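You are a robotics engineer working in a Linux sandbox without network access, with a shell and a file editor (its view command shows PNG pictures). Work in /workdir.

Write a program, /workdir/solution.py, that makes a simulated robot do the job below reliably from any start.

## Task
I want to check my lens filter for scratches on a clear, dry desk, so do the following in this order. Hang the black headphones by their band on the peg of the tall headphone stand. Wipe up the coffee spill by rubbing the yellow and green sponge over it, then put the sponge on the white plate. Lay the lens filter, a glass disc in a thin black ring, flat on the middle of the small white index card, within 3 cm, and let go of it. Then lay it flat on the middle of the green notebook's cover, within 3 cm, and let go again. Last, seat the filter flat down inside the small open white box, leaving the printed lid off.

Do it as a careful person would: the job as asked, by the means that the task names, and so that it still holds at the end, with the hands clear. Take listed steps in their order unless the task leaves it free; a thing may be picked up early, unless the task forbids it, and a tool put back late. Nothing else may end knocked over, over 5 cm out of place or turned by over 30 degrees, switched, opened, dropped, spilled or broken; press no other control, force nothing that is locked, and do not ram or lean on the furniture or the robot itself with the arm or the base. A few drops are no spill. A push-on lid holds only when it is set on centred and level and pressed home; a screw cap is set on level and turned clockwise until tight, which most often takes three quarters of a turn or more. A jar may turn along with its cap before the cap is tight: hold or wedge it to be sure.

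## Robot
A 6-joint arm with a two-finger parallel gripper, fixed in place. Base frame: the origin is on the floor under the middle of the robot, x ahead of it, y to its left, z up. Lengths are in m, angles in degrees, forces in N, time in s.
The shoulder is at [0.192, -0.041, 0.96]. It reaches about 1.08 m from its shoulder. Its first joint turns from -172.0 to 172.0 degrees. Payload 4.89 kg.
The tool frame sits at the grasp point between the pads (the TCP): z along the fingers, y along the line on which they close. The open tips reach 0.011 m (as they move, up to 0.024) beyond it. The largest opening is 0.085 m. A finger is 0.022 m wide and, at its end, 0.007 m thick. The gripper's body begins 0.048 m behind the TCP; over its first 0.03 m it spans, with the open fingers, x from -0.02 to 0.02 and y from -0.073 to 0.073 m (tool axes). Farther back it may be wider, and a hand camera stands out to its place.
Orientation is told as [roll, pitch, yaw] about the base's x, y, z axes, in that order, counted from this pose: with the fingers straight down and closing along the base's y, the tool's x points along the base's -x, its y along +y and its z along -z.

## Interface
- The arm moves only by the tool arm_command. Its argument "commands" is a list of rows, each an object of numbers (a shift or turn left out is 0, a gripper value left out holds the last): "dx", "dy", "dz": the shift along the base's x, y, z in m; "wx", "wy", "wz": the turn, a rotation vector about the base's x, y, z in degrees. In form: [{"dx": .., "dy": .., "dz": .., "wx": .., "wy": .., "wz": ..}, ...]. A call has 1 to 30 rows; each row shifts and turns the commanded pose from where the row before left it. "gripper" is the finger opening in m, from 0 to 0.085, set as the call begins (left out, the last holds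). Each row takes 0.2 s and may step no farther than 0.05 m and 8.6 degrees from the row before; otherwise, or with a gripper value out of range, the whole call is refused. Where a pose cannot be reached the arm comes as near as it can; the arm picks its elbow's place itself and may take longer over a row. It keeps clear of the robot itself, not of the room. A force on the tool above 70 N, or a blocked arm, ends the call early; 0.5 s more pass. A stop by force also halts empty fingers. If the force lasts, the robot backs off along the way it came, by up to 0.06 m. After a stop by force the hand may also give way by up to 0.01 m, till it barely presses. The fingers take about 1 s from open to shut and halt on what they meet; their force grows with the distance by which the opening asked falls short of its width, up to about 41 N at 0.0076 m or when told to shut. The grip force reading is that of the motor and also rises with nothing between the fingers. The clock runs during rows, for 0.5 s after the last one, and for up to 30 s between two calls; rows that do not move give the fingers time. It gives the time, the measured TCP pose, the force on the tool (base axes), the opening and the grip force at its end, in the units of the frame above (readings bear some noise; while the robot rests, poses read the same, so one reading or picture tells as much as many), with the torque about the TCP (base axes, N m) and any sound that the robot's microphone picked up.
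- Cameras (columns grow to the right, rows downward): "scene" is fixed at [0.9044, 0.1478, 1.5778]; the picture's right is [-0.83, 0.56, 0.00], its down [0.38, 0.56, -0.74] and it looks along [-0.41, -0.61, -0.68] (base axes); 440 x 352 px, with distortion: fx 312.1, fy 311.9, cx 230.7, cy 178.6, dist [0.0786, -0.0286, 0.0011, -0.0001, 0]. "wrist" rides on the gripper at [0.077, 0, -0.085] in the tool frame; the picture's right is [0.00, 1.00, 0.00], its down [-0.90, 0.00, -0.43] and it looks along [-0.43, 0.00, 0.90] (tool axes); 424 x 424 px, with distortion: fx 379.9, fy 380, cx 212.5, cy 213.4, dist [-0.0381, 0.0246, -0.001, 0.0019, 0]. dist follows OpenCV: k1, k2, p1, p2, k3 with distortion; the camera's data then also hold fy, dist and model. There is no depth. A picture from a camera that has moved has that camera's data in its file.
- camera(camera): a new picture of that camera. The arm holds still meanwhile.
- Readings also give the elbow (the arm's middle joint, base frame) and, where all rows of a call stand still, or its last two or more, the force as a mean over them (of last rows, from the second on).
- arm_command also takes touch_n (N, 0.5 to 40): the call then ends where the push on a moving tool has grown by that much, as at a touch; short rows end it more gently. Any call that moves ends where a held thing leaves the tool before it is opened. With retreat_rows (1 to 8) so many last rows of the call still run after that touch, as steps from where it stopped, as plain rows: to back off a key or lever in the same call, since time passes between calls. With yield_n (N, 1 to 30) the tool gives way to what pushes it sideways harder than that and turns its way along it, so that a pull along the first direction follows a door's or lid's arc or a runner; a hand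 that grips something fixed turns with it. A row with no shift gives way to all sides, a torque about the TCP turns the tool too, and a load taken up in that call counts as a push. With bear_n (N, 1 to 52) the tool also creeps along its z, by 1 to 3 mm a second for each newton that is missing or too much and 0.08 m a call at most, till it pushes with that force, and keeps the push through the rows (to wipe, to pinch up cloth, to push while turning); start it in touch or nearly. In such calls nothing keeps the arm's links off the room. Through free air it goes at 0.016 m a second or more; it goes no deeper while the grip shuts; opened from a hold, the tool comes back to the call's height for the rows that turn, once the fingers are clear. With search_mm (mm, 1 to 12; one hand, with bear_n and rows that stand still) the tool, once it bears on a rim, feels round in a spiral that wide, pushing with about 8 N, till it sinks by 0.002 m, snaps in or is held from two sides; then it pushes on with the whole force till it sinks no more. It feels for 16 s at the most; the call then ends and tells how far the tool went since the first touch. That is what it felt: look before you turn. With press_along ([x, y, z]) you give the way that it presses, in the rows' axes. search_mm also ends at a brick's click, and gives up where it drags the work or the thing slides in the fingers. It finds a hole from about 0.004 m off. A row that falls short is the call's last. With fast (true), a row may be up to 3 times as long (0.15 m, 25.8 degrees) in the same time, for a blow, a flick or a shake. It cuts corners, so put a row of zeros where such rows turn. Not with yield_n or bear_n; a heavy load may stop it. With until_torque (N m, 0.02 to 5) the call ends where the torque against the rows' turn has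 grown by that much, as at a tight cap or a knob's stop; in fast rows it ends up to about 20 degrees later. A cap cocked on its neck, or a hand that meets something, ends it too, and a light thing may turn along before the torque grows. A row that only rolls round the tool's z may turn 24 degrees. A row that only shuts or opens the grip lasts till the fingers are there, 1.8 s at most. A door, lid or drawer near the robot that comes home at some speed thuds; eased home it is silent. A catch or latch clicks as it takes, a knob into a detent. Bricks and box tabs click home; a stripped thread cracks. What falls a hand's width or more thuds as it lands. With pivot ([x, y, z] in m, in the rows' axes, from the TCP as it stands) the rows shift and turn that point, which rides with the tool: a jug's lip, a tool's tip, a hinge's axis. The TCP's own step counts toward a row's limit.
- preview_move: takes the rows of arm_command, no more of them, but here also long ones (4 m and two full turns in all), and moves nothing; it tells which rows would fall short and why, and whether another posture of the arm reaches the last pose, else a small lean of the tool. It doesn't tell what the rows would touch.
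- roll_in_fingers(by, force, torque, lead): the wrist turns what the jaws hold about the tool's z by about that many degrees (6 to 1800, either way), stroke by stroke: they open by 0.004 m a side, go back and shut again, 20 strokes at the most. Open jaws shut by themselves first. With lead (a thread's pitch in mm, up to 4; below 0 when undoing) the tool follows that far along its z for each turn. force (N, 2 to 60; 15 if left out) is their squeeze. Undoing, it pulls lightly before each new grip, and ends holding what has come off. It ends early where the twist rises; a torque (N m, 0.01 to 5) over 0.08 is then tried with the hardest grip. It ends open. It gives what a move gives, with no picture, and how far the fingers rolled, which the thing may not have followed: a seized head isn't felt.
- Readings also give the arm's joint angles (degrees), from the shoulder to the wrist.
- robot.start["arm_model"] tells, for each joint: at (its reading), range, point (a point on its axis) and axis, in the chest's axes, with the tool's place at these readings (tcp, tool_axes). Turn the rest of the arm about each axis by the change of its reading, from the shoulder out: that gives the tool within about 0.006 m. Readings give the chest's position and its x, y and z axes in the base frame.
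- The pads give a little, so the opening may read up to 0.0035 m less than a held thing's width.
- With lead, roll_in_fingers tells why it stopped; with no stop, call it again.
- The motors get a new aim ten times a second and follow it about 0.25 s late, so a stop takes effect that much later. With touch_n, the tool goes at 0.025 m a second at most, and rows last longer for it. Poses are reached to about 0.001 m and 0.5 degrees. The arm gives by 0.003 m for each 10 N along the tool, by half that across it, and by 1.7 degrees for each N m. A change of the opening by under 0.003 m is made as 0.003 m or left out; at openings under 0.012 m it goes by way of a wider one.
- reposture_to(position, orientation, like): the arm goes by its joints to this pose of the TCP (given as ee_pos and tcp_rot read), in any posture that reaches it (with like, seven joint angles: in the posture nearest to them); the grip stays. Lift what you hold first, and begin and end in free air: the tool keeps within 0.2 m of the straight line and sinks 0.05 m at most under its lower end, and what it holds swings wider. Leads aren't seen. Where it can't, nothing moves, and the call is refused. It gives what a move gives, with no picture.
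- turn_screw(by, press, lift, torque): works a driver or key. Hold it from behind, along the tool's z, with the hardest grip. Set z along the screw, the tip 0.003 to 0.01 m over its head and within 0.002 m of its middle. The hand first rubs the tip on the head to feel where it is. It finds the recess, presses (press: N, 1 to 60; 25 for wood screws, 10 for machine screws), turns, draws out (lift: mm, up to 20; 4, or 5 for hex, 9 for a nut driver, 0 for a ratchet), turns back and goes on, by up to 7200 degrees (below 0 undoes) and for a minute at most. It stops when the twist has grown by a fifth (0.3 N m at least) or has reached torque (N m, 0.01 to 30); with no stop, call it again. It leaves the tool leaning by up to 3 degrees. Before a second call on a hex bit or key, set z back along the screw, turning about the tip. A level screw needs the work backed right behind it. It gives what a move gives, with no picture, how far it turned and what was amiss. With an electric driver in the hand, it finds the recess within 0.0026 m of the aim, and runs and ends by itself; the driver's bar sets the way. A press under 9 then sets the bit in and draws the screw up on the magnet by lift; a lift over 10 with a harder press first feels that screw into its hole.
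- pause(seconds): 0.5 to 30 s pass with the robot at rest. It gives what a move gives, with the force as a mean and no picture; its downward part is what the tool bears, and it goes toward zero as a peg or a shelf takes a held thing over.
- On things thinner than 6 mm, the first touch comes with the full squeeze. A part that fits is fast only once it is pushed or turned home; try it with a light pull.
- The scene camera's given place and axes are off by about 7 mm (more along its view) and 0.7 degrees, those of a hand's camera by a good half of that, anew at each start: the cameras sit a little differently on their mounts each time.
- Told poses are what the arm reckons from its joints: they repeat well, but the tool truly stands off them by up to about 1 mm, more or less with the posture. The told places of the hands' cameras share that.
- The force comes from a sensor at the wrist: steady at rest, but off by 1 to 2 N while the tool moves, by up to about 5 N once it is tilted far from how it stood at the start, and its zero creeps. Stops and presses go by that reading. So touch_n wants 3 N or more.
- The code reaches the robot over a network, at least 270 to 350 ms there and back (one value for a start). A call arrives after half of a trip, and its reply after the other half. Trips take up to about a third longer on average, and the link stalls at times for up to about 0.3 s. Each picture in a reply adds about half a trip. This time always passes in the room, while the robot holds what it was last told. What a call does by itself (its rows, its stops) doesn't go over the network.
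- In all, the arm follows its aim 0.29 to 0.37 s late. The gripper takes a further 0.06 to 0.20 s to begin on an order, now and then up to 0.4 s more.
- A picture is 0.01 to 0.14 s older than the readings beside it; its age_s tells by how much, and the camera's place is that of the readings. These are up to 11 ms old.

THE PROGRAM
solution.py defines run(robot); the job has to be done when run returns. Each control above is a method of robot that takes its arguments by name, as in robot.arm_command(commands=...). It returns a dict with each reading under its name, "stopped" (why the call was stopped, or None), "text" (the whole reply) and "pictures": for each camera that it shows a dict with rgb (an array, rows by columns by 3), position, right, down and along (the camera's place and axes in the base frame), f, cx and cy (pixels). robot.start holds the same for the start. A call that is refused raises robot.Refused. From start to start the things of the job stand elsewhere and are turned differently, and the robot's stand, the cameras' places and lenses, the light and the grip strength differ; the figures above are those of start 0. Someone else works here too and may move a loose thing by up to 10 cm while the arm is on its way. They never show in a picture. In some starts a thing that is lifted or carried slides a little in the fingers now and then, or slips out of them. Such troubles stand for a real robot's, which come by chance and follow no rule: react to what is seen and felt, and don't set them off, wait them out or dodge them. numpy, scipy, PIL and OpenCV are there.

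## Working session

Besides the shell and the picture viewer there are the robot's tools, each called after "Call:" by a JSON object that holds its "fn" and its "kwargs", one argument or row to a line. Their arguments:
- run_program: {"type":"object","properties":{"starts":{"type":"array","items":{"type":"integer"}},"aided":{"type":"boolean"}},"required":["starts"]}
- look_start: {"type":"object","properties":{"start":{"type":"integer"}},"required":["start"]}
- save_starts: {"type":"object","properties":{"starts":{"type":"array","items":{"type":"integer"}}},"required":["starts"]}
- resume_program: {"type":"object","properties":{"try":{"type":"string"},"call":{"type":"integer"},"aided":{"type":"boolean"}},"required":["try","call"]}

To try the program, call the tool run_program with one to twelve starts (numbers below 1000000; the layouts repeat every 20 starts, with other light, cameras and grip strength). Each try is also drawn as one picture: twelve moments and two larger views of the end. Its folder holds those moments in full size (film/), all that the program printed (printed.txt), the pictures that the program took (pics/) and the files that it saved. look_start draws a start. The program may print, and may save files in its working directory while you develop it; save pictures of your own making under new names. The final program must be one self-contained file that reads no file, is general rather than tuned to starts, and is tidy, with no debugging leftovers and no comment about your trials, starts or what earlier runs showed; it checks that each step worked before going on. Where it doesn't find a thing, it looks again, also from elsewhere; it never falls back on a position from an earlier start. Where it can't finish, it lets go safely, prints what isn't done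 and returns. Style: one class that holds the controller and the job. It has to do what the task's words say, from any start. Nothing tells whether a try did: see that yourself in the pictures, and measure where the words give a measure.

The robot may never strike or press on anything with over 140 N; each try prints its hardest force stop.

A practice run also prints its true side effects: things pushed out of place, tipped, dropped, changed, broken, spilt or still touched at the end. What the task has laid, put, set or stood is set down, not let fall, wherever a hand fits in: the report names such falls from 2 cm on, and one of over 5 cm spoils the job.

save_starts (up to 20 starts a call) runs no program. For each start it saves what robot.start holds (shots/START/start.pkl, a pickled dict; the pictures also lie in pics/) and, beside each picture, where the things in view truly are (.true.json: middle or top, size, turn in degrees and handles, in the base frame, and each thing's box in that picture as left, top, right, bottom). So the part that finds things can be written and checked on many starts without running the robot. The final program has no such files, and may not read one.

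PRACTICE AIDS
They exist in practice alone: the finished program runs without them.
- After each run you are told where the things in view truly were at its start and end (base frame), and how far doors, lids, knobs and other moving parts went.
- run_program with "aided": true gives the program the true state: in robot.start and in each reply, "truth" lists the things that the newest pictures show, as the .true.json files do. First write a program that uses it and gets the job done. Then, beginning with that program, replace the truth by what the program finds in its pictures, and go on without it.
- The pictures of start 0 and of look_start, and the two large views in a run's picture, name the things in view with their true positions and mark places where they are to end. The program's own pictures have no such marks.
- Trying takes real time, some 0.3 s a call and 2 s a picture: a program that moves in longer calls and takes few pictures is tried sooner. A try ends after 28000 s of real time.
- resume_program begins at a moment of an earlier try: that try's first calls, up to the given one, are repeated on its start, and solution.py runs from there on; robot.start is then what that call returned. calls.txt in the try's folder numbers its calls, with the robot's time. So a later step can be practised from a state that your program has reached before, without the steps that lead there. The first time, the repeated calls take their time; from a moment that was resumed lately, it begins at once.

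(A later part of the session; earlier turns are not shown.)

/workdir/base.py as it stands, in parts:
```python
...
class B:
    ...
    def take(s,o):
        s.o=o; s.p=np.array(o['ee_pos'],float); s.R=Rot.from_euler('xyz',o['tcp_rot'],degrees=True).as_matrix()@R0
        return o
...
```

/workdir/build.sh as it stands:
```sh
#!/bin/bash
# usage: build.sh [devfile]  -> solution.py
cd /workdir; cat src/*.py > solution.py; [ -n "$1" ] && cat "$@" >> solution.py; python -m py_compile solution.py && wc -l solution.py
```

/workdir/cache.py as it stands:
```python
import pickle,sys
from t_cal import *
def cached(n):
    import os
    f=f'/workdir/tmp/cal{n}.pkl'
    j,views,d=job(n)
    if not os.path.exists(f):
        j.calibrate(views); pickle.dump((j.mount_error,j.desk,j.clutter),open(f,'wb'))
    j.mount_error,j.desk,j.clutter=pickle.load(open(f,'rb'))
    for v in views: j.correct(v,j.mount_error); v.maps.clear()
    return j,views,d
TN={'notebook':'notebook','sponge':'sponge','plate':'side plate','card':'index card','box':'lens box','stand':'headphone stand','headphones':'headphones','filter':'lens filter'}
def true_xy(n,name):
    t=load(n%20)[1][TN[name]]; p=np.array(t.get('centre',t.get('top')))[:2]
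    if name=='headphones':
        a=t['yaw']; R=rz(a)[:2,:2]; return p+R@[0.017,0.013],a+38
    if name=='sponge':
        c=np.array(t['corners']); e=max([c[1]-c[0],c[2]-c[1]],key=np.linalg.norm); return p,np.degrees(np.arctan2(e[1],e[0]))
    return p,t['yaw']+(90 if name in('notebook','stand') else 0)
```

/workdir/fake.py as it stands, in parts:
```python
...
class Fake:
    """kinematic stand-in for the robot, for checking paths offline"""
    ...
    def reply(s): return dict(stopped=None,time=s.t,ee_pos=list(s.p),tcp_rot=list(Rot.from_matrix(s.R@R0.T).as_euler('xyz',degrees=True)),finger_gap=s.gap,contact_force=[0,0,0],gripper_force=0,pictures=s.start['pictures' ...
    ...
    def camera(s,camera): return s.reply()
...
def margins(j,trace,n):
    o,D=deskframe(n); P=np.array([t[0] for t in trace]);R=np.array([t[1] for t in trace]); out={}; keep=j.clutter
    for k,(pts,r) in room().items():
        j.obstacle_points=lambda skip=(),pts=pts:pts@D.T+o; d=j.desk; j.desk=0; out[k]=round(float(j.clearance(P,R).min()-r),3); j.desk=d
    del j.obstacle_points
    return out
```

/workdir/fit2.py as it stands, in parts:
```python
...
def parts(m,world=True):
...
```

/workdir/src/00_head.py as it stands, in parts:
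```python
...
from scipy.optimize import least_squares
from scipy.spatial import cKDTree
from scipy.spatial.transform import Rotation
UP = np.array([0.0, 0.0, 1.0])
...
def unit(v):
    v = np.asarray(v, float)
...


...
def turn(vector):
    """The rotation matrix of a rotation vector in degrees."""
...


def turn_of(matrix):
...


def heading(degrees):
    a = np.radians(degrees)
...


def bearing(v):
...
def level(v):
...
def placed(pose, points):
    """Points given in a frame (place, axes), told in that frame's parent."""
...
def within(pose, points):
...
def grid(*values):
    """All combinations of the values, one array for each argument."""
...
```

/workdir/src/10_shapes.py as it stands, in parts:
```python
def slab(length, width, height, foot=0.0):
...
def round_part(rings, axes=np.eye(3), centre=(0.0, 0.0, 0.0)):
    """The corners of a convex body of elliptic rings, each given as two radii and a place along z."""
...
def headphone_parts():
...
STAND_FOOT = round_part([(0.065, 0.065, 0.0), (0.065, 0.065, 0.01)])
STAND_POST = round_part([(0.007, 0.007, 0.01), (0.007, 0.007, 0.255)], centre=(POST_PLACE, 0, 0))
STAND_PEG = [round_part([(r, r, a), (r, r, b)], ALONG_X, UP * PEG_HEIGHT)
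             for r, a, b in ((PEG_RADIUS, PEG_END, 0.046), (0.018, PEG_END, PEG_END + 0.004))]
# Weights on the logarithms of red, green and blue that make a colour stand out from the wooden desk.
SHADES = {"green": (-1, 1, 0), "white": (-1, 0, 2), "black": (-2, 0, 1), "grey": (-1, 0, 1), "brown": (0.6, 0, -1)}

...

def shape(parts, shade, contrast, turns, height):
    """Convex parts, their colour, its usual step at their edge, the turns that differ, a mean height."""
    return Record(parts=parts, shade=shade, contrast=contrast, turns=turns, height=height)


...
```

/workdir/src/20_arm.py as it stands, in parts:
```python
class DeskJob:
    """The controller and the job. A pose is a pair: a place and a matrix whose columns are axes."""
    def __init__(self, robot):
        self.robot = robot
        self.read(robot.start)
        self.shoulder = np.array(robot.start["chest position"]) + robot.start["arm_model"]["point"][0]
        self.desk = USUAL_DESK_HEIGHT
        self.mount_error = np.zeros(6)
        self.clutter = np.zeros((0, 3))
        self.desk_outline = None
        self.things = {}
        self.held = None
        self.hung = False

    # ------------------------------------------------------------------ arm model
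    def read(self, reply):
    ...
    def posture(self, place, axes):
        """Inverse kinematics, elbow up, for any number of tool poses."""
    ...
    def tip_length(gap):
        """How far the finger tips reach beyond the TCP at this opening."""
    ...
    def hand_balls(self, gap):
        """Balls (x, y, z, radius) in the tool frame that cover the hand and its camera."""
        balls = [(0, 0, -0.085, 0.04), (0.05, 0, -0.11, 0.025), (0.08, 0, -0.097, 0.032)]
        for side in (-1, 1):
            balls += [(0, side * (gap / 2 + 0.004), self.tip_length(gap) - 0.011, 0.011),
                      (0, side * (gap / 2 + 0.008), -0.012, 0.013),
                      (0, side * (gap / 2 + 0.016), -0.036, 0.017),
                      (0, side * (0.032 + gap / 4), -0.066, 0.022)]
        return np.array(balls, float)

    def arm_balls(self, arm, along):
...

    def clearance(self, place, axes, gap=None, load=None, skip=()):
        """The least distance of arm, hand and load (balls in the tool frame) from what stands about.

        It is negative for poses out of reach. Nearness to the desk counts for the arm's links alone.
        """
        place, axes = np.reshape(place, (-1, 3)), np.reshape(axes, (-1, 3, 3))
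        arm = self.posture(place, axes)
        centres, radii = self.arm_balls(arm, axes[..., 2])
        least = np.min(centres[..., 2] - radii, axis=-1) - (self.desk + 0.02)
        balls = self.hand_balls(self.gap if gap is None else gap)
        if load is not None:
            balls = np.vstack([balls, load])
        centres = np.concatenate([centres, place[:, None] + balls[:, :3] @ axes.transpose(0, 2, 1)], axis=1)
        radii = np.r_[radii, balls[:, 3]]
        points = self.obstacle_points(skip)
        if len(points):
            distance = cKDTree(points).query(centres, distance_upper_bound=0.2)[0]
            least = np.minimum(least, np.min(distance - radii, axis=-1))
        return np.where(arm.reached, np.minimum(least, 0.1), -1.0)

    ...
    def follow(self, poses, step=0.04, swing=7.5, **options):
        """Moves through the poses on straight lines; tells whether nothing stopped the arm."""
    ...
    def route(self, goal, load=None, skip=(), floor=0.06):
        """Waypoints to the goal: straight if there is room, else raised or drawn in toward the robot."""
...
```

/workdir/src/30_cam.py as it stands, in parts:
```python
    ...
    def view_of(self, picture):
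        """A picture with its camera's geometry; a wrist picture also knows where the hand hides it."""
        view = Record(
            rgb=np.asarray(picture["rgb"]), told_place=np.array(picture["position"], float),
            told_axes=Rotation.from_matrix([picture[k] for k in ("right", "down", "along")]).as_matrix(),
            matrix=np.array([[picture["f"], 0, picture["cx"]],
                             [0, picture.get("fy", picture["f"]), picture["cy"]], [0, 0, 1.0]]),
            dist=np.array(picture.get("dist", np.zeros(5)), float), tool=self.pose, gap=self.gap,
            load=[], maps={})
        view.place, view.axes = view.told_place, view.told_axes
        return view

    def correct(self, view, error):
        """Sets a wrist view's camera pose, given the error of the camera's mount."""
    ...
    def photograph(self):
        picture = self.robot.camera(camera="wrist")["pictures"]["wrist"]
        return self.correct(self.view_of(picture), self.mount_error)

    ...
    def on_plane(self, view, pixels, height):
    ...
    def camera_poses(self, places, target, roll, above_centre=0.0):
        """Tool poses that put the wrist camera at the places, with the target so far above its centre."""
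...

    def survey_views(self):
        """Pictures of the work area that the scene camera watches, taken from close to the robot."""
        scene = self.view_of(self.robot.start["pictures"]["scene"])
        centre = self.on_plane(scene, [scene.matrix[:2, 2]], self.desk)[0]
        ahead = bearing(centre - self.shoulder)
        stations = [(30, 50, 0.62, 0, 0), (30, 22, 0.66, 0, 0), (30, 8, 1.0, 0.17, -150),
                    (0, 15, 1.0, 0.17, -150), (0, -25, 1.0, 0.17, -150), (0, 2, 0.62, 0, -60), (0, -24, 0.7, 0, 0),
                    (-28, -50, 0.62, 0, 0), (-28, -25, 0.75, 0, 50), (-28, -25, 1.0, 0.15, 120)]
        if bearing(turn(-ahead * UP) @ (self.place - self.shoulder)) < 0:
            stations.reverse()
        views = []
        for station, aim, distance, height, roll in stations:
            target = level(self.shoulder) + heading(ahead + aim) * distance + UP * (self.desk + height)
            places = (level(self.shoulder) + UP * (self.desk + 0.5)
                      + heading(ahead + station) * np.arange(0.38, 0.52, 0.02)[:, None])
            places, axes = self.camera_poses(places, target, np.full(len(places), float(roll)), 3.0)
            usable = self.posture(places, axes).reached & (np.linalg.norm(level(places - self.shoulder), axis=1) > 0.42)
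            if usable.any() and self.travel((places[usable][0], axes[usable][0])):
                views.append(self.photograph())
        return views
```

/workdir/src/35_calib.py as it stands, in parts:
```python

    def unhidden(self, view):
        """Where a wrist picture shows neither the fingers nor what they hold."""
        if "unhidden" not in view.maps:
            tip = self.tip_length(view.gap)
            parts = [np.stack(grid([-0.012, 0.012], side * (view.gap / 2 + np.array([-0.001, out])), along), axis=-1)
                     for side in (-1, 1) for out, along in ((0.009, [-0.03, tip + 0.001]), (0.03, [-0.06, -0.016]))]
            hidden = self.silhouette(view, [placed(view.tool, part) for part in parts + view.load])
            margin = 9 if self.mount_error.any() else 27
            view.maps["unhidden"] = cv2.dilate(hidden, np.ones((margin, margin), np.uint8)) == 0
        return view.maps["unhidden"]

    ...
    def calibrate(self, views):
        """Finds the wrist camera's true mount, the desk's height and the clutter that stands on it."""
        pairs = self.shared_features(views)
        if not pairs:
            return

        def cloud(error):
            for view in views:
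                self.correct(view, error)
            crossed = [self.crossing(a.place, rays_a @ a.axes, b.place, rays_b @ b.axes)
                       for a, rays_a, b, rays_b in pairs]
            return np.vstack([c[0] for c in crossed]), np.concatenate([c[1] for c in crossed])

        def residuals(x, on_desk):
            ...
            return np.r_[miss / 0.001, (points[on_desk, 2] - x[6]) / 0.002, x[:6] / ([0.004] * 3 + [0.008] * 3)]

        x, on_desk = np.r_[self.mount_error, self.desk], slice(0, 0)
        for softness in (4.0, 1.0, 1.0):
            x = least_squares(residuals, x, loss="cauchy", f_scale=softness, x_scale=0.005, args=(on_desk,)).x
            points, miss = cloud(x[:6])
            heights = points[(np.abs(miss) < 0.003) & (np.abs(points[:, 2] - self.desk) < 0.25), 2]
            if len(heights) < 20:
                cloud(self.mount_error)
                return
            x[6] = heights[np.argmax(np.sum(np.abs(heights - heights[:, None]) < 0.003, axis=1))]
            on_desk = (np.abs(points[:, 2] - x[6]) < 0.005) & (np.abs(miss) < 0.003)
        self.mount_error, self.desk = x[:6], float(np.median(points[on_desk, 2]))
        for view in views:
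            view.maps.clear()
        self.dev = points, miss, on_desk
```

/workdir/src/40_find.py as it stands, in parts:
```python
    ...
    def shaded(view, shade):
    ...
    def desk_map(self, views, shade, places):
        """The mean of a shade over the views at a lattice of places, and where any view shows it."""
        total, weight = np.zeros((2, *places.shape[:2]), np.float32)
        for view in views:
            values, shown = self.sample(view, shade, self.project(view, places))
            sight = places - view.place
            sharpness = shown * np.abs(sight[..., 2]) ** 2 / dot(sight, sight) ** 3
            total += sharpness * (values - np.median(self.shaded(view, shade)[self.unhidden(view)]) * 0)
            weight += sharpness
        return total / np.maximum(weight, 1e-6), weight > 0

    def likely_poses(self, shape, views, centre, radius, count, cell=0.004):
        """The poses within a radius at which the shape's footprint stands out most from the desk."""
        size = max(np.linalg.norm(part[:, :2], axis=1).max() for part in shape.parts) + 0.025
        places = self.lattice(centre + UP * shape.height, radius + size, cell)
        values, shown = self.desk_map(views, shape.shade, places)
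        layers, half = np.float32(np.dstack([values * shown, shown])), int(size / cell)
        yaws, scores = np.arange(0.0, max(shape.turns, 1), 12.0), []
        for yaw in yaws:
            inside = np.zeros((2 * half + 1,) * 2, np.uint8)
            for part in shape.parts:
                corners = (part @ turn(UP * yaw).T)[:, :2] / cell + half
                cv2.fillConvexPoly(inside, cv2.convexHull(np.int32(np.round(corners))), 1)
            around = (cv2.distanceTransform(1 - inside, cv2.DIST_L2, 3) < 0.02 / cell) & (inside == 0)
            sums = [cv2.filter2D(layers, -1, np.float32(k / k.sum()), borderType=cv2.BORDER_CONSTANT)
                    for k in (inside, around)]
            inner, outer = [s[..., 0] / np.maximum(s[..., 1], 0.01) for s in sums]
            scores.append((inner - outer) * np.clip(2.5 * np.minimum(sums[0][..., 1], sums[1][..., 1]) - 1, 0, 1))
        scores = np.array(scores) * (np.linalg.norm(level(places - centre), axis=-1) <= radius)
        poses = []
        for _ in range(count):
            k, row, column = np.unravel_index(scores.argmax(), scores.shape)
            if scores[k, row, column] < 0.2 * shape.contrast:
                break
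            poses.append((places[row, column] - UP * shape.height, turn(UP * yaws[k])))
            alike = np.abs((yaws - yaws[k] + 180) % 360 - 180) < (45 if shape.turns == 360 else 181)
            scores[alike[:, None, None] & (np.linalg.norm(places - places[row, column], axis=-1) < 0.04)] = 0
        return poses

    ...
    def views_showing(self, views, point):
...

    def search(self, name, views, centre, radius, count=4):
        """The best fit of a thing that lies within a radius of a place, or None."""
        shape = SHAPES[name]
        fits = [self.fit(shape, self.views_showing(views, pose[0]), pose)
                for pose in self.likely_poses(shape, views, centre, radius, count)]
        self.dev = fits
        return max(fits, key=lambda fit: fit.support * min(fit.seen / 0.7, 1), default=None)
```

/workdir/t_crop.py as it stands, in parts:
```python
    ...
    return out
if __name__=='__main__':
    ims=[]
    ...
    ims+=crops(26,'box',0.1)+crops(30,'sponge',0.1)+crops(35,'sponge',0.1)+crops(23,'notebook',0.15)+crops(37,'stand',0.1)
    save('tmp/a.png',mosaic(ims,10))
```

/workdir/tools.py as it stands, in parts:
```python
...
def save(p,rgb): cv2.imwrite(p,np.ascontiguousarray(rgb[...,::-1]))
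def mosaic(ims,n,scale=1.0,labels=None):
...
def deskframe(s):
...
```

```bash
cd /workdir
python - <<'E'
import re
def sub(f,a,b):
    s=open(f).read(); assert a in s,(f,a); open(f,'w').write(s.replace(a,b))
f='/workdir/src/10_shapes.py'
s=open(f).read()
s=s[:s.index('def shape(parts')]+'''def skin(parts, spacing=0.01):
    """Points all over the faces of convex parts."""
    points = []
    for a, b, c in np.vstack([part[ConvexHull(part).simplices] for part in parts]):
        steps = np.linspace(0, 1, 2 + int(np.linalg.norm([b - a, c - a, c - b], axis=1).max() / spacing))
        u, v = grid(steps, steps)
        points.append((a + np.outer(u, b - a) + np.outer(v, c - a))[u + v < 1.001])
    return thinned(np.vstack(points), 0.6 * spacing)


def shape_of(parts, shade, contrast, least, turns, height, more=()):
    """What a thing looks like, in a frame under its middle.

    Its convex parts, their shade and its usual step at their edge, the least share of the outline that
    pictures have to bear out, the range of turns that differ, its mean height and parts of other shades.
    """
    return Record(parts=parts, shade=shade, contrast=contrast, least=least, turns=turns, height=height,
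                  body=[*parts, *more], skin=skin([*parts, *more]))


SHAPES = {
    "notebook": shape_of([slab(0.21, 0.148, 0.013, 0.008)], "green", 0.4, 0.5, 180, 0.012,
                         [slab(0.21, 0.158, 0.012)]),
    "plate": shape_of([round_part([(0.06, 0.06, 0.0), (0.1, 0.1, 0.02)])], "white", 0.6, 0.55, 0, 0.018),
    "card": shape_of([slab(0.127, 0.076, 0.002)], "white", 0.6, 0.7, 180, 0.002),
    "box": shape_of([slab(0.104, 0.079, 0.031)], "white", 0.6, 0.72, 180, 0.018),
    "sponge": shape_of([slab(0.089, 0.061, 0.032, 0.024)], "green", 0.35, 0.6, 180, 0.03,
                       [slab(0.089, 0.061, 0.024)]),
    "stand": shape_of([STAND_FOOT, *STAND_PEG], "black", 0.6, 0.55, 0, 0.008, [STAND_POST]),
    "headphones": shape_of(headphone_parts(), "black", 0.6, 0.4, 360, 0.035),
    "filter": shape_of([round_part([(0.03, 0.03, 0.0), (0.03, 0.03, 0.007)])], "dark", 0.45, 0.7, 0, 0.004),
}

# What other things may lie on: the half sizes of the surface, and its height over the desk.
SURFACES = {"notebook": (0.105, 0.074, 0.013), "card": (0.0635, 0.038, 0.002),
            "box": (0.049, 0.0365, 0.0035), "plate": (0.07, 0.07, 0.006)}


'''
s=s.replace('''SHADES = {"green": (-1, 1, 0), "white": (-1, 0, 2), "black": (-2, 0, 1), "grey": (-1, 0, 1), "brown": (0.6, 0, -1)}''',
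'''SHADES = {"green": (-1, 1, 0), "white": (-1, 0, 2), "black": (-2, 0, 1), "dark": (-0.6, -0.9, 0.5),
          "brown": (0.6, 0, -1)}''')
open(f,'w').write(s)
sub('/workdir/src/00_head.py','import cKDTree','import ConvexHull, cKDTree')
s=open('/workdir/src/00_head.py').read().rstrip('\n')+'''


def thinned(points, cell):
    """One of the points for each cell that they fill."""
    return points[np.unique(np.round(points / cell), axis=0, return_index=True)[1]]


def raised(pose, by):
    return pose[0] + by * UP, pose[1]


def backed(pose, by):
    """A tool pose drawn back along the fingers."""
    return pose[0] - by * pose[1][..., 2], pose[1]


'''
open('/workdir/src/00_head.py','w').write(s)
s=open('/workdir/src/20_arm.py').read().lstrip('\n'); open('/workdir/src/20_arm.py','w').write(s)

# camera part: new survey
f='/workdir/src/30_cam.py'
s=open(f).read()
s=s[:s.index('    def survey_views')]+'''    def look_from(self, places, costs, target, rolls=(0, -40, 40), above_centre=3.0):
        """A picture of the target from the cheapest of the camera places that the arm can take, or None."""
        which, roll = grid(range(len(places)), rolls)
        which = which.astype(int)
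        places, axes = self.camera_poses(places[which], target, roll, above_centre)
        room = self.clearance(places, axes, load=self.load_balls())
        last_joint = self.posture(places, axes).joints[:, 5] - self.posture(*self.pose).joints[5]
        costs = costs[which] + np.abs(last_joint) / 900 + 10 * np.maximum(0.04 - room, 0)
        for i in [i for i in np.argsort(costs) if room[i] > 0.02][:6]:
            if self.travel((places[i], axes[i])):
                return self.photograph()
        return None

    def look_at(self, target, distance, unlike=(), slant=0.0, above_centre=3.0):
        """A picture from about that far and that slant, from a side that other views did not take."""
        slants, sides, scales = grid([0.1, 12, 24, 36, 48, 60], np.arange(0, 360, 30), [1.0, 1.25, 1.6])
        away = heading(sides) * np.sin(np.radians(slants))[:, None] + UP * np.cos(np.radians(slants))[:, None]
        places = target + away * distance * scales[:, None]
        costs = np.abs(slants - slant) / 100 + (scales - 1) + 0.3 * np.linalg.norm(places - self.place, axis=1)
        for view in unlike:
            costs += 2 * np.maximum(0.5 - np.linalg.norm(away - unit(view.place - target), axis=1), 0)
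        return self.look_from(places, costs, target, np.arange(-150, 181, 30), above_centre)

    def look_out(self, side, target, rolls=(0, -30, 30)):
        """A picture taken high up and close to the robot, as near as may be to a bearing."""
        offsets, radii = grid(np.arange(-40, 41, 4), [0.38, 0.42, 0.46])
        places = level(self.shoulder) + heading(side + offsets) * radii[:, None] + UP * (self.desk + 0.5)
        return self.look_from(places, np.abs(offsets) / 30 + radii, target, rolls)

    def survey(self, shift=0.0):
        """Pictures of the work area that the scene camera watches."""
        scene = self.view_of(self.robot.start["pictures"]["scene"])
        ahead = bearing(self.on_plane(scene, [scene.matrix[:2, 2]], self.desk)[0] - self.shoulder) + shift
        stations = [(42, 60, 0.62, 0), (34, 34, 0.66, 0), (26, 16, 0.95, -150), (12, 8, 0.64, -60),
                    (0, 8, 0.9, 0), (-8, -16, 0.66, 0), (-16, -30, 0.9, 0), (-24, -42, 0.64, 0)]
        if bearing(turn(-ahead * UP) @ (self.place - self.shoulder)) < 0:
            stations.reverse()
        views = [self.look_out(ahead + side, level(self.shoulder) + heading(ahead + aim) * far + UP * self.desk,
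                               (roll, roll - 20, roll + 20)) for side, aim, far, roll in stations]
        return [view for view in views if view]
'''
s=s.replace("load=[], maps={})","load=[], maps={})").replace('''        return self.correct(self.view_of(picture), self.mount_error)''','''        view = self.correct(self.view_of(picture), self.mount_error)
        if self.held:
            view.load = [placed(self.hold, part) for part in SHAPES[self.held].body]
        return view''')
open(f,'w').write(s)

f='/workdir/src/35_calib.py'
sub(f,'''        self.dev = points, miss, on_desk
''','''        self.features = points[np.abs(miss) < 0.002]

    def map_clutter(self):
        """Keeps as obstacles the features over the desk that belong to no known thing.

        Tall clutter is taken to go on upward, since pictures seldom show all of it.
        """
        points = thinned(self.features, 0.004)
        points = points[cKDTree(self.obstacle_points(clutter=False)).query(points)[0] > 0.02]
        low = points[(points[:, 2] > self.desk + 0.012) & (points[:, 2] < self.desk + 0.13)]
        low = low[cKDTree(low).query_ball_point(low, 0.03, return_length=True) >= 4]
        tall = level(points[points[:, 2] >= self.desk + 0.13])
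        tall = thinned(tall[cKDTree(tall).query_ball_point(tall, 0.02, return_length=True) >= 5], 0.012)
        self.clutter = np.vstack([low] + [tall + UP * (self.desk + h) for h in np.arange(0.135, 0.55, 0.02)])
        flat = thinned(self.features[np.abs(self.features[:, 2] - self.desk) < 0.004], 0.004)
        self.desk_points = flat[cKDTree(flat).query_ball_point(flat, 0.03, return_length=True) >= 4]
''')
sub(f,'"""Finds the wrist camera\'s true mount, the desk\'s height and the clutter that stands on it."""','"""Finds the wrist camera\'s true mount, the desk\'s height and the places of features."""')
sub(f,'''        if not pairs:
            return
''','''        if not pairs:
            raise RuntimeError("the pictures of the desk have nothing in common")
''')
sub(f,'''                cloud(self.mount_error)
                return
''','''                raise RuntimeError("no desk top was seen")
''')
sub(f,'''    def unhidden(self, view):
        """Where a wrist picture shows neither the fingers nor what they hold."""''','''    def unhidden(self, view):
        """Where a wrist picture shows neither the fingers nor what they hold."""''')

f='/workdir/src/20_arm.py'
sub(f,'''        self.clutter = np.zeros((0, 3))
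        self.desk_outline = None
        self.things = {}
        self.held = None
        self.hung = False
''','''        self.features = self.clutter = self.desk_points = np.zeros((0, 3))
        self.things = {}
        self.held = self.hold = None
''')
sub(f,'''    def clearance(self,''','''    def load_balls(self, name=None, hold=None):
        """Balls in the tool frame that cover a thing held in that way, or else what is held now."""
        name, hold = (name, hold) if name else (self.held, self.hold)
        if not name:
            return None
        points = placed(hold, thinned(SHAPES[name].skin, 0.03))
        return np.c_[points, np.full(len(points), 0.004 if name == "filter" else 0.012)]

    def obstacle_points(self, skip=(), clutter=True):
        points = [placed(pose, SHAPES[name].skin) for name, pose in self.things.items()
                  if name not in skip and name != self.held]
        return np.vstack([self.clutter if clutter else np.zeros((0, 3)), *points])

    def clearance(self,''')
sub(f,'''        It is negative for poses out of reach. Nearness to the desk counts for the arm's links alone.''','''        It is negative for poses out of reach. Nearness to the desk does not count for the fingers.''')
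sub(f,'''        points = self.obstacle_points(skip)
''','''        over_desk = (centres[..., 2] - radii - self.desk)[:, len(radii) - len(balls):]
        least = np.minimum(least, np.delete(over_desk, np.s_[:6], axis=1).min(axis=1))
        points = self.obstacle_points(skip)
''')
sub(f,'''        balls = [(0, 0, -0.085, 0.04), (0.05, 0, -0.11, 0.025), (0.08, 0, -0.097, 0.032)]
        for side in (-1, 1):
            balls += [(0, side * (gap / 2 + 0.004), self.tip_length(gap) - 0.011, 0.011),
                      (0, side * (gap / 2 + 0.008), -0.012, 0.013),
                      (0, side * (gap / 2 + 0.016), -0.036, 0.017),
                      (0, side * (0.032 + gap / 4), -0.066, 0.022)]
        return np.array(balls, float)
''','''        pairs = [(gap / 2 + 0.004, self.tip_length(gap) - 0.011, 0.011), (gap / 2 + 0.008, -0.012, 0.013),
                 (gap / 2 + 0.016, -0.036, 0.017), (0.032 + gap / 4, -0.066, 0.022)]
        return np.array([(0, side * y, z, radius) for y, z, radius in pairs for side in (-1, 1)]
                        + [(0, 0, -0.085, 0.04), (0.05, 0, -0.11, 0.025), (0.08, 0, -0.097, 0.032)])
''')
sub(f,'that cover the hand and its camera."""','that cover the fingers (the first six), hand and camera."""')
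s=open(f).read()
s+='''
    def travel(self, goal, skip=(), floor=0.06, **options):
        """Moves to a pose with whatever is held; tells whether it got there."""
        poses = self.route(goal, self.load_balls(), skip, floor)
        pace = (0.025, 5.0) if self.held else (0.04, 7.5)
        return poses is not None and self.follow(poses, *pace, **options)
'''
open(f,'w').write(s)

f='/workdir/src/40_find.py'
sub(f,' (values - np.median(self.shaded(view, shade)[self.unhidden(view)]) * 0)',' values')
sub(f,'''        size = max(np.linalg.norm(part[:, :2], axis=1).max() for part in shape.parts) + 0.025''','''        size = np.linalg.norm(shape.skin[:, :2], axis=1).max() + 0.025''')
s=open(f).read()
s=s[:s.index('    def search(')]+'''    def surface_height(self, name, place):
        """The height of what a thing would lie on at a place."""
        heights = [height for other, (x, y, height) in SURFACES.items()
                   if name in ("filter", "sponge") and other in self.things
                   and np.all(np.abs(within(self.things[other], place)[:2]) < (x, y))]
        return self.desk + max(heights, default=0.0)

    @staticmethod
    def merit(name, fit):
        """Over 1 where the pictures bear a fit out."""
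        return fit.support * min(fit.seen / 0.5, 1.0) / SHAPES[name].least

    def search(self, name, views, centre, radius, count=5):
        """The best fit of a thing that lies within a radius of a place, or None."""
        shape, fits = SHAPES[name], []
        for place, axes in self.likely_poses(shape, views, level(centre) + UP * self.desk, radius, count):
            place = level(place) + UP * self.surface_height(name, place)
            showing = self.views_showing(views, place)
            if name == "stand":
                facing = [turn(UP * (bearing(place - self.shoulder) + a)) for a in range(-80, 81, 20)]
                place = self.fit(Record(**{**vars(shape), "parts": shape.parts[:1]}), showing, (place, axes)).pose[0]
                axes = max((self.fit(shape, showing, (place, a), reaches=(0.01, 0.004)) for a in facing),
                           key=lambda fit: fit.support).pose[1]
            fits.append(self.fit(shape, showing, (place, axes)))
            if self.merit(name, fits[-1]) > 1 and fits[-1].support > 0.92:
                break
        best = max(fits, key=lambda fit: self.merit(name, fit), default=None)
        return best if best and self.merit(name, best) > 1 else None

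    def notice(self, name, views, radius=0.14):
        """Brings a thing's pose up to date. Gives how far it has moved, or None if the views don't show it."""
        shape, before = SHAPES[name], self.things[name]
        fit = self.fit(shape, views, before)
        if self.merit(name, fit) < 1.15:
            fits = [fit, self.search(name, views, before[0], radius)]
            fit = max(filter(None, fits), key=lambda f: self.merit(name, f))
        if self.merit(name, fit) <= 1:
            return None
        self.things[name] = fit.pose
        swing = np.linalg.norm(turn_of(fit.pose[1] @ before[1].T)) % max(shape.turns, 1)
        return np.linalg.norm(fit.pose[0] - before[0]) + 0.001 * min(swing, max(shape.turns, 1) - swing)

    def search_desk(self, names, views):
        """Looks for things anywhere within the arm's reach; gives the names of those not found."""
        fits = {name: self.search(name, views, self.shoulder, 1.1, 4 if name == "stand" else 14) for name in names}
        self.things.update({name: fit.pose for name, fit in fits.items() if fit})
        return [name for name in names if not fits[name]]

    def find(self, name, distance=0.3):
        """Looks for a thing where it was last, then from farther off, and at last all over the desk."""
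        views = []
        for far in (distance, 0.42, 0.5):
            views += filter(None, [self.look_at(self.things[name][0], far, views,
                                                above_centre=16.0 if self.held else 5.0)])
            if views and self.notice(name, views[-2:], 0.14 if far == distance else 0.3) is not None:
                return
        if self.search_desk([name], self.survey()):
            raise RuntimeError(f"the {name} can no longer be seen")

    def take_stock(self):
        """Finds the desk, the things of the job and what stands in the way."""
        views, missing = [], list(SHAPES)
        for shift in (0.0, 13.0, -13.0):
            views += self.survey(shift)
            self.calibrate(views)
            missing = self.search_desk(missing, views)
            if not missing:
                break
        else:
            raise RuntimeError("not found: " + ", ".join(missing))
        ends = [self.things[name][0] + 0.2 * UP for name in ("stand", "headphones")]
        targets = [ends[0] + f * (ends[1] - ends[0]) for f in (0.3, 0.9)]
        sides = [bearing(targets[0] - self.shoulder) + offset for offset in (12, -18)]
        for side, target in [(0, 0), (0, 1), (1, 1), (1, 0)]:
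            views += filter(None, [self.look_out(sides[side], targets[target])])
        self.calibrate(views)
        self.map_clutter()
        return views
'''
s=s.replace("            for part in shape.parts:\n                corners","            for part in [part for part in shape.parts if part[:, 2].max() < 0.1]:\n                corners")
open(f,'w').write(s)
E
cat > stub.py <<'E'

def run(robot):
    import pickle
    j=DeskJob(robot); v=j.take_stock(); print(len(v), j.reply['time'], j.desk, len(j.clutter))
    for x in v: x.maps={}
    pickle.dump(dict(views=v,start=dict(robot.start),things=j.things,clutter=j.clutter,desk=j.desk,err=j.mount_error,desk_points=j.desk_points,features=j.features,pose=j.pose),open('survey.pkl','wb'))
E
./build.sh stub.py
cat > t_find.py <<'E'
from cache import *
np.set_printoptions(linewidth=200,suppress=True)
for n in map(int,sys.argv[1:]):
    j,views,d=cached(n); t=time.time()
    miss=j.search_desk(list(S.SHAPES),views)
    out=f'{n}'
    for name in j.things:
        pose=j.things[name]; p,yaw=true_xy(n,name); sh=S.SHAPES[name]; T=360 if name=='stand' else sh.turns
        f=j.fit(sh,j.views_showing(views,pose[0]),pose)
        e=np.linalg.norm(pose[0][:2]-p)*1000; dy=(S.bearing(pose[1][:,0])-yaw+T/2)%max(T,1)-T/2
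        out+=f' |{name[:4]} {e:4.1f} {dy:3.0f} {f.support:.2f}'
    print(out,miss,round(time.time()-t,1),flush=True)
E
(OMP_NUM_THREADS=1 python t_find.py $(seq 20 29) > tmp/o1 2>&1 & OMP_NUM_THREADS=1 python t_find.py $(seq 30 39) > tmp/o2 2>&1; wait); cat tmp/o1 tmp/o2; python - <<'E'
import solution as S,time
from fake import *
for n in range(0,20,2):
    r=Fake(n); j=S.DeskJob(r); t=time.time(); v=j.survey(); j.desk=0.76
    print(n,len(v),round(r.t),margins(j,r.trace,n),round(time.time()-t,1))
E
```

```text
807 solution.py
20 |note  4.8  -0 0.73 |plat  4.6   0 0.76 |card  0.6   0 1.00 |box  0.9  -0 0.98 |spon  1.4  -0 0.83 |stan  3.8   2 0.62 |head  1.7  -1 0.59 |filt  1.8   1 0.92 [] 11.0
21 |note  4.4  -0 0.77 |plat  1.5   0 0.97 |card  2.5   0 0.82 |box  1.5   0 0.79 |spon  3.1   0 0.84 |stan  6.1  -2 0.80 |head  1.8  -1 0.63 |filt  1.4   0 0.78 [] 10.3
22 |note  3.0   0 0.74 |plat  2.7   1 0.89 |card  1.1  -0 1.00 |box  0.5   0 1.00 |spon  1.5  -0 0.86 |stan  3.7   3 0.64 |head  1.7  -1 0.62 |filt  1.3   1 0.94 [] 11.4
23 |note  3.0   0 0.80 |plat  2.4   1 1.00 |card  1.2   0 1.00 |box  0.4  -0 1.00 |spon  1.7  -0 0.97 |stan  4.9  -1 0.83 |head  0.4  -0 0.62 |filt  1.0   1 1.00 [] 10.6
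24 |note  2.9   1 0.79 |plat  1.3   1 0.91 |card  1.2  -0 1.00 |box  0.7  -0 1.00 |spon  2.0   0 0.90 |stan  4.9   2 0.74 |head  2.4  -0 0.62 |filt  2.2   0 0.82 [] 11.0
25 |note  6.1  -1 0.83 |plat  2.0   1 1.00 |card  1.6  -0 0.99 |box  1.8  -0 1.00 |spon  0.6   1 0.90 |stan  3.9   1 0.83 |head  3.3  -1 0.69 |filt  2.6   0 0.99 [] 11.1
26 |note  3.6   0 0.77 |plat  2.1   0 0.93 |card  0.5   0 1.00 |box  0.3  -0 1.00 |spon  1.4  -0 0.87 |stan  4.4  -1 0.74 |head  2.1  -1 0.61 |filt  1.3   1 0.91 [] 11.2
27 |note  6.1   0 0.75 |plat  1.3   1 0.85 |card  3.2  -1 1.00 |box  2.0  -0 1.00 |spon  1.6   1 0.95 |stan  3.6   3 0.80 |head  3.6  -1 0.61 |filt  1.5   1 0.97 [] 12.1
28 |note  2.3   0 0.77 |plat  1.5   1 0.91 |card  0.7  -1 1.00 |box  1.0   0 1.00 |spon  1.8   0 0.81 |stan  3.7  -3 0.72 |head  2.1  -0 0.61 |filt  1.3   1 0.95 [] 11.2
29 |note  2.3  -0 0.78 |plat  1.8   0 0.81 |card  0.7   0 1.00 |box  0.9  -1 1.00 |spon  0.8  -1 0.85 |stan  4.7  -1 0.64 |head  1.2  -1 0.59 |filt  1.3   0 0.87 [] 11.9
30 |note  3.9  -0 0.70 |plat  1.7   0 0.67 |card  2.6   0 0.93 |box  1.7   1 1.00 |spon  1.0   0 0.77 |stan  6.0   3 0.68 |head  1.7  -0 0.58 |filt  2.2   1 0.75 [] 12.1
31 |note  2.4   0 0.73 |plat  2.1   0 0.83 |card  0.5   0 1.00 |box  0.6  -0 1.00 |spon  1.1   0 0.85 |stan  4.8   2 0.73 |head  1.4  -0 0.57 |filt  0.7   0 0.93 [] 9.7
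32 |note  2.5   0 0.75 |plat  2.9   1 0.90 |card  0.6  -0 1.00 |box  0.9   0 1.00 |spon  0.9   0 0.87 |stan  3.4   0 0.62 |head  1.3  -0 0.60 |filt  1.0   0 0.90 [] 11.3
33 |note  3.3   0 0.84 |plat  1.2   1 1.00 |card  1.2   0 1.00 |box  0.9   0 1.00 |spon  1.2   1 0.90 |stan  4.7   3 0.82 |head  1.7  -0 0.62 |filt  1.1   1 0.92 [] 11.2
34 |note  5.2   0 0.74 |plat  2.3   0 0.95 |card  1.6   0 1.00 |box  1.4  -0 1.00 |spon  2.2   0 0.92 |stan  4.3  -0 0.78 |head  4.0  -1 0.59 |filt  2.1   0 0.91 [] 10.6
35 |note  1.9  -0 0.76 |plat  1.5   1 0.98 |card  2.3  -0 1.00 |box  2.0  -0 1.00 |stan  7.1 -11 0.57 |head  2.9  -1 0.53 |filt  2.0   1 0.91 ['sponge'] 11.5
36 |note  3.9   0 0.74 |plat  1.7   1 0.82 |card  0.7  -0 1.00 |box  1.3  -0 1.00 |spon  0.8  -0 0.80 |stan  5.2   3 0.59 |head  1.3  -0 0.59 |filt  1.7   1 0.78 [] 11.1
37 |note  4.0  -0 0.83 |plat  1.2   1 0.97 |card  2.4  -0 1.00 |box  1.5  -0 1.00 |spon  2.1  -1 0.95 |stan  7.2 -63 0.93 |head  3.3  -1 0.62 |filt  1.0   0 0.97 [] 11.0
38 |note  1.9   0 0.83 |plat  1.9   0 1.00 |card  2.3  -0 0.94 |box  1.6  -0 0.93 |spon  1.4   1 0.95 |stan  4.8   1 0.84 |head  4.3  -3 0.66 |filt  2.6   1 0.94 [] 10.4
39 |note  4.1   0 0.78 |plat  0.5   0 0.99 |card  2.6   0 1.00 |box  1.8  -0 0.99 |spon  1.9   0 0.87 |stan  6.0   1 0.86 |head  2.0  -1 0.65 |filt  1.1   0 0.95 [] 11.2
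0 8 22 {'mon': 0.1, 'mic': 0.065, 'stand': 0.085} 0.0
2 8 22 {'mon': 0.1, 'mic': 0.065, 'stand': 0.085} 0.0
4 8 20 {'mon': 0.1, 'mic': 0.065, 'stand': 0.085} 0.0
6 8 22 {'mon': 0.1, 'mic': 0.065, 'stand': 0.085} 0.0
8 8 21 {'mon': 0.1, 'mic': 0.065, 'stand': 0.085} 0.0
10 8 19 {'mon': 0.1, 'mic': 0.065, 'stand': 0.085} 0.0
12 8 19 {'mon': 0.1, 'mic': 0.065, 'stand': 0.085} 0.0
14 8 21 {'mon': 0.1, 'mic': 0.065, 'stand': 0.085} 0.0
16 8 22 {'mon': 0.1, 'mic': 0.065, 'stand': 0.085} 0.0
18 8 19 {'mon': 0.1, 'mic': 0.065, 'stand': 0.085} 0.0
```

```bash
cd /workdir; cat > ed.py <<'E'
import glob
def sub(a,b,cnt=1):
    fs=[f for f in sorted(glob.glob('/workdir/src/*.py')) if a in open(f).read()]
    assert len(fs)==1,(len(fs),a[:80])
    s=open(fs[0]).read(); assert cnt is None or s.count(a)==cnt,(s.count(a),a[:80]); open(fs[0],'w').write(s.replace(a,b))
def method(name,new):
    """replace a whole method (with its decorator kept) by new text"""
    import re
    fs=[f for f in sorted(glob.glob('/workdir/src/*.py')) if f'    def {name}(' in open(f).read()]; assert len(fs)==1,(name,fs)
    s=open(fs[0]).read(); i=s.index(f'\n    def {name}(')+1
    m=re.search(r'\n\n(    def |    @|    # ---|\ndef )',s[i:]); k=i+m.start()+1 if m else len(s)
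    open(fs[0],'w').write(s[:i]+new.strip('\n')+'\n'+s[k:] if new.strip() else s[:i]+s[k+1:])
E
python - <<'E'
from ed import *
sub('''        targets = [ends[0] + f * (ends[1] - ends[0]) for f in (0.3, 0.9)]
        sides = [bearing(targets[0] - self.shoulder) + offset for offset in (12, -18)]''','''        targets = [ends[0] + f * (ends[1] - ends[0]) for f in (0.15, 0.85)]
        sides = [bearing(targets[0] - self.shoulder) + offset for offset in (4, -28)]''')
sub('''        self.calibrate(views)
        self.map_clutter()
''','''        self.calibrate(views)
        stand = self.search("stand", views[-4:], self.things["stand"][0], 0.14, 2)
        if stand:
            self.things["stand"] = stand.pose
        self.map_clutter()
''')
E
./build.sh stub.py
```

```text
810 solution.py
```

Call:
{"fn": "run_program", "kwargs": {
  "starts": [35,37,38,43,49,50],
  "aided": true
}}

```text
start 35: the program ran to its end; ended at 50 s after 24 calls; force stops 0; side effects: sponge was laid on the spill, not wiped over it; picture: runs/010_start35/film.png
truly, at the start (base frame, m): headphones middle [0.637, -0.578, 0.802], turned -90.0 degrees; headphone stand top [0.756, -0.01, 1.036], turned -90.0 degrees; sponge middle [0.439, 0.451, 0.776]; side plate middle [0.682, 0.192, 0.77], turned -96.0 degrees; lens filter middle [0.365, -0.529, 0.763], turned 92.0 degrees; index card middle [0.601, -0.304, 0.761], turned 79.0 degrees; notebook middle [0.572, -0.074, 0.766], turned 172.0 degrees; lens box top [0.476, -0.272, 0.764], turned 177.0 degrees
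truly, at the end (base frame, m): headphones middle [0.637, -0.578, 0.802], turned -90.0 degrees; headphone stand top [0.756, -0.01, 1.036], turned -90.0 degrees; sponge middle [0.439, 0.451, 0.776]; side plate middle [0.682, 0.192, 0.77], turned -96.0 degrees; lens filter middle [0.365, -0.529, 0.763], turned 92.0 degrees; index card middle [0.601, -0.304, 0.761], turned 79.0 degrees; notebook middle [0.572, -0.074, 0.766], turned 172.0 degrees; lens box top [0.476, -0.272, 0.764], turned 177.0 degrees; filter box middle [0.476, -0.272, 0.775], turned 177.0 degrees
truly, parts that move: microphone turns from -90 (shut) to 90 (open) degrees: -0 at the start, -0 to -0 on the way, -0 at the end
12 49.6 0.7607077315752764 3083

start 37: the program ran to its end; ended at 51 s after 24 calls; force stops 0; side effects: sponge was laid on the spill, not wiped over it; picture: runs/010_start37/film.png
truly, at the start (base frame, m): headphones middle [0.113, -0.93, 0.802], turned -135.0 degrees; headphone stand top [0.598, -0.612, 1.036], turned -135.0 degrees; sponge middle [0.636, -0.184, 0.776]; side plate middle [0.735, -0.424, 0.77], turned -135.0 degrees; lens filter middle [0.057, -0.679, 0.763], turned -135.0 degrees; index card middle [0.318, -0.7, 0.761], turned -135.0 degrees; notebook middle [0.354, -0.495, 0.766], turned -135.0 degrees; lens box top [0.17, -0.594, 0.764], turned -135.0 degrees
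truly, at the end (base frame, m): headphones middle [0.113, -0.93, 0.802], turned -135.0 degrees; headphone stand top [0.598, -0.612, 1.036], turned -135.0 degrees; sponge middle [0.636, -0.184, 0.776]; side plate middle [0.735, -0.424, 0.77], turned -135.0 degrees; lens filter middle [0.057, -0.679, 0.763], turned -135.0 degrees; index card middle [0.318, -0.7, 0.761], turned -135.0 degrees; notebook middle [0.354, -0.495, 0.766], turned -135.0 degrees; lens box top [0.17, -0.594, 0.764], turned -135.0 degrees
12 50.5 0.7601869742722045 2554

start 38: the program ran to its end; ended at 49 s after 24 calls; force stops 0; side effects: sponge was laid on the spill, not wiped over it; picture: runs/010_start38/film.png
truly, at the start (base frame, m): headphones middle [0.184, -1.001, 0.802], turned -135.0 degrees; headphone stand top [0.669, -0.683, 1.036], turned -135.0 degrees; sponge middle [0.713, -0.183, 0.776]; side plate middle [0.784, -0.532, 0.77], turned 134.0 degrees; lens filter middle [0.118, -0.784, 0.765], turned -42.0 degrees; index card middle [0.345, -0.789, 0.761], turned 146.0 degrees; notebook middle [0.444, -0.561, 0.766], turned 78.0 degrees; lens box top [0.272, -0.672, 0.764], turned -111.0 degrees
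truly, at the end (base frame, m): headphones middle [0.184, -1.001, 0.802], turned -135.0 degrees; headphone stand top [0.669, -0.683, 1.036], turned -135.0 degrees; sponge middle [0.713, -0.183, 0.776]; side plate middle [0.784, -0.532, 0.77], turned 134.0 degrees; lens filter middle [0.118, -0.784, 0.765], turned -42.0 degrees; index card middle [0.345, -0.789, 0.761], turned 146.0 degrees; notebook middle [0.444, -0.561, 0.766], turned 78.0 degrees; lens box top [0.272, -0.672, 0.764], turned -111.0 degrees
12 47.8 0.7603464220726953 2732

start 43: the program ran to its end; ended at 52 s after 24 calls; force stops 0; side effects: sponge was laid on the spill, not wiped over it; picture: runs/010_start43/film.png
truly, at the start (base frame, m): headphones middle [0.113, -0.93, 0.802], turned -135.0 degrees; headphone stand top [0.598, -0.612, 1.036], turned -135.0 degrees; sponge middle [0.709, -0.138, 0.776]; side plate middle [0.709, -0.438, 0.77], turned 145.0 degrees; lens filter middle [0.084, -0.684, 0.763], turned 118.0 degrees; index card middle [0.318, -0.7, 0.761], turned -135.0 degrees; notebook middle [0.384, -0.517, 0.766], turned 138.0 degrees; lens box top [0.224, -0.636, 0.764], turned -123.0 degrees; microphone middle [-0.339, -0.797, 1.199], turned to -0.0 degrees (shut -90.0, open 90.0); filter box middle [0.224, -0.636, 0.775], turned -123.0 degrees
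truly, at the end (base frame, m): headphones middle [0.113, -0.93, 0.802], turned -135.0 degrees; headphone stand top [0.598, -0.612, 1.036], turned -135.0 degrees; sponge middle [0.709, -0.138, 0.776]; side plate middle [0.709, -0.438, 0.77], turned 145.0 degrees; lens filter middle [0.084, -0.684, 0.763], turned 118.0 degrees; index card middle [0.318, -0.7, 0.761], turned -135.0 degrees; notebook middle [0.384, -0.517, 0.766], turned 138.0 degrees; lens box top [0.224, -0.636, 0.764], turned -123.0 degrees
truly, parts that move: microphone turns from -90 (shut) to 90 (open) degrees: -0 at the start, -0 to -0 on the way, -0 at the end
12 51.7 0.7601478766555174 2688

start 49: the program ran to its end; ended at 48 s after 24 calls; force stops 0; side effects: sponge was laid on the spill, not wiped over it; picture: runs/010_start49/film.png
truly, at the start (base frame, m): headphones middle [0.286, -0.779, 0.803], turned 131.0 degrees; headphone stand top [0.669, -0.542, 1.036], turned -135.0 degrees; sponge middle [0.651, -0.097, 0.776]; side plate middle [0.77, -0.341, 0.77], turned 133.0 degrees; lens filter middle [0.138, -0.581, 0.763], turned -63.0 degrees; index card middle [0.389, -0.629, 0.761], turned -135.0 degrees; notebook middle [0.506, -0.399, 0.766], turned 59.0 degrees; lens box top [0.209, -0.496, 0.764], turned 148.0 degrees
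truly, at the end (base frame, m): headphones middle [0.286, -0.779, 0.803], turned 131.0 degrees; headphone stand top [0.669, -0.542, 1.036], turned -135.0 degrees; side plate middle [0.77, -0.341, 0.77], turned 133.0 degrees; lens filter middle [0.138, -0.581, 0.763], turned -63.0 degrees; index card middle [0.389, -0.629, 0.761], turned -135.0 degrees; notebook middle [0.506, -0.399, 0.766], turned 59.0 degrees; lens box top [0.209, -0.496, 0.764], turned 148.0 degrees
12 47.7 0.7605792163870131 1650

start 50: the program did not end by itself; ended at 59 s after 32 calls; force stops 0; side effects: sponge was laid on the spill, not wiped over it; picture: runs/010_start50/film.png
truly, at the start (base frame, m): headphones middle [0.148, -0.753, 0.802], turned -135.0 degrees; headphone stand top [0.634, -0.436, 1.036], turned -135.0 degrees; sponge middle [0.688, 0.062, 0.776]; side plate middle [0.717, -0.212, 0.77], turned 142.0 degrees; lens filter middle [0.069, -0.486, 0.763], turned -66.0 degrees; index card middle [0.292, -0.534, 0.761], turned -167.0 degrees; notebook middle [0.408, -0.282, 0.766], turned -164.0 degrees; lens box top [0.192, -0.383, 0.764], turned 101.0 degrees; filter box middle [0.192, -0.383, 0.775], turned 101.0 degrees
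truly, at the end (base frame, m): headphones middle [0.148, -0.753, 0.802], turned -135.0 degrees; headphone stand top [0.634, -0.436, 1.036], turned -135.0 degrees; sponge middle [0.688, 0.062, 0.776]; side plate middle [0.717, -0.212, 0.77], turned 142.0 degrees; lens filter middle [0.069, -0.486, 0.763], turned -66.0 degrees; index card middle [0.292, -0.534, 0.761], turned -167.0 degrees; notebook middle [0.408, -0.282, 0.766], turned -164.0 degrees; lens box top [0.192, -0.383, 0.764], turned 101.0 degrees; filter box middle [0.192, -0.383, 0.775], turned 101.0 degrees
```

```bash
cd /workdir; cat > t_st.py <<'E'
from cache import *
def stock(n):
    d=survey(n); r=Fake(n); r.start=d['start']; j=S.DeskJob(r)
    j.things,j.clutter,j.desk,j.mount_error,j.desk_points,j.features=d['things'],d['clutter'],d['desk'],d['err'],d['desk_points'],d['features']
    r.p,r.R=d['pose']; j.read(r.reply())
    return j,d['views']
def plot(j,n,k=400):
    o,D=deskframe(n); im=np.zeros((int(k*0.85),int(k*1.7),3),np.uint8)
    def dots(P,c):
        for x in (P-o)@D: cv2.circle(im,(int((x[0]+0.6)*k),int((0.25-x[1])*k)),1,c,-1)
    dots(j.desk_points,(70,70,70)); dots(j.obstacle_points(clutter=False),(80,120,255)); dots(j.clutter[j.clutter[:,2]<0.89],(0,255,0)); dots(j.clutter[j.clutter[:,2]>0.89],(255,60,60))
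    return im,dots
if __name__=='__main__':
    ims=[]; N=list(map(int,sys.argv[1:]))
    for n in N:
        j,views=stock(n); out=f'{n} {j.desk:.4f}'
        for name,pose in j.things.items():
            p,yaw=true_xy(n,name); sh=S.SHAPES[name]; T=360 if name=='stand' else sh.turns
            out+=f' |{name[:4]} {np.linalg.norm(pose[0][:2]-p)*1000:4.1f} {(S.bearing(pose[1][:,0])-yaw+T/2)%max(T,1)-T/2:3.0f}'
        print(out); ims.append(plot(j,n,330)[0])
    a=mosaic(ims,3,1,N); b=mosaic([v.rgb for v in views],6,a.shape[1]/6/424)
    save('tmp/a.png',np.vstack([a[:,:b.shape[1]],b[:,:a.shape[1]]]))
E
python t_st.py 35 37 38 43 49 50
```

```text
35 0.7607 |note  1.6  -0 |plat  1.2   0 |card  2.2  -0 |box  1.5  -0 |spon  2.0   0 |stan  7.1   1 |head  3.0  -0 |filt  1.7   1
37 0.7602 |note  4.6  -0 |plat  0.7   1 |card  1.4  -0 |box  0.8  -0 |spon  1.9  -1 |stan  7.2   0 |head  2.3  -2 |filt  0.6   0
38 0.7603 |note  1.3   0 |plat  1.0   0 |card  4.0  -0 |box  2.2  -0 |spon  1.0   1 |stan  4.5  -1 |head  2.4  -1 |filt  3.6   1
43 0.7601 |note  1.6   0 |plat  0.9   0 |card  2.8   0 |box  1.5  -0 |spon  0.2  -0 |stan  5.7  -1 |head  3.1  -0 |filt  1.3   0
49 0.7606 |note  3.1  -0 |plat  2.4   0 |card  0.3   0 |box  0.9  -0 |spon  2.2  -1 |stan  4.2   3 |head  2.0  -1 |filt  1.9   1Traceback (most recent call last):
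  File "/workdir/t_st.py", line 16, in <module>
    j,views=stock(n); out=f'{n} {j.desk:.4f}'
            ~~~~~^^^
  File "/workdir/t_st.py", line 3, in stock
    d=survey(n); r=Fake(n); r.start=d['start']; j=S.DeskJob(r)
  File "/workdir/tools.py", line 48, in survey
    f=sorted(glob.glob(f'/workdir/runs/*_start{n}/survey.pkl'))[-1]
      ~~~~~~~~~~~~~~~~~~~~~~~~~~~~~~~~~~~~~~~~~~~~~~~~~~~~~~~~~^^^^
IndexError: list index out of range
```

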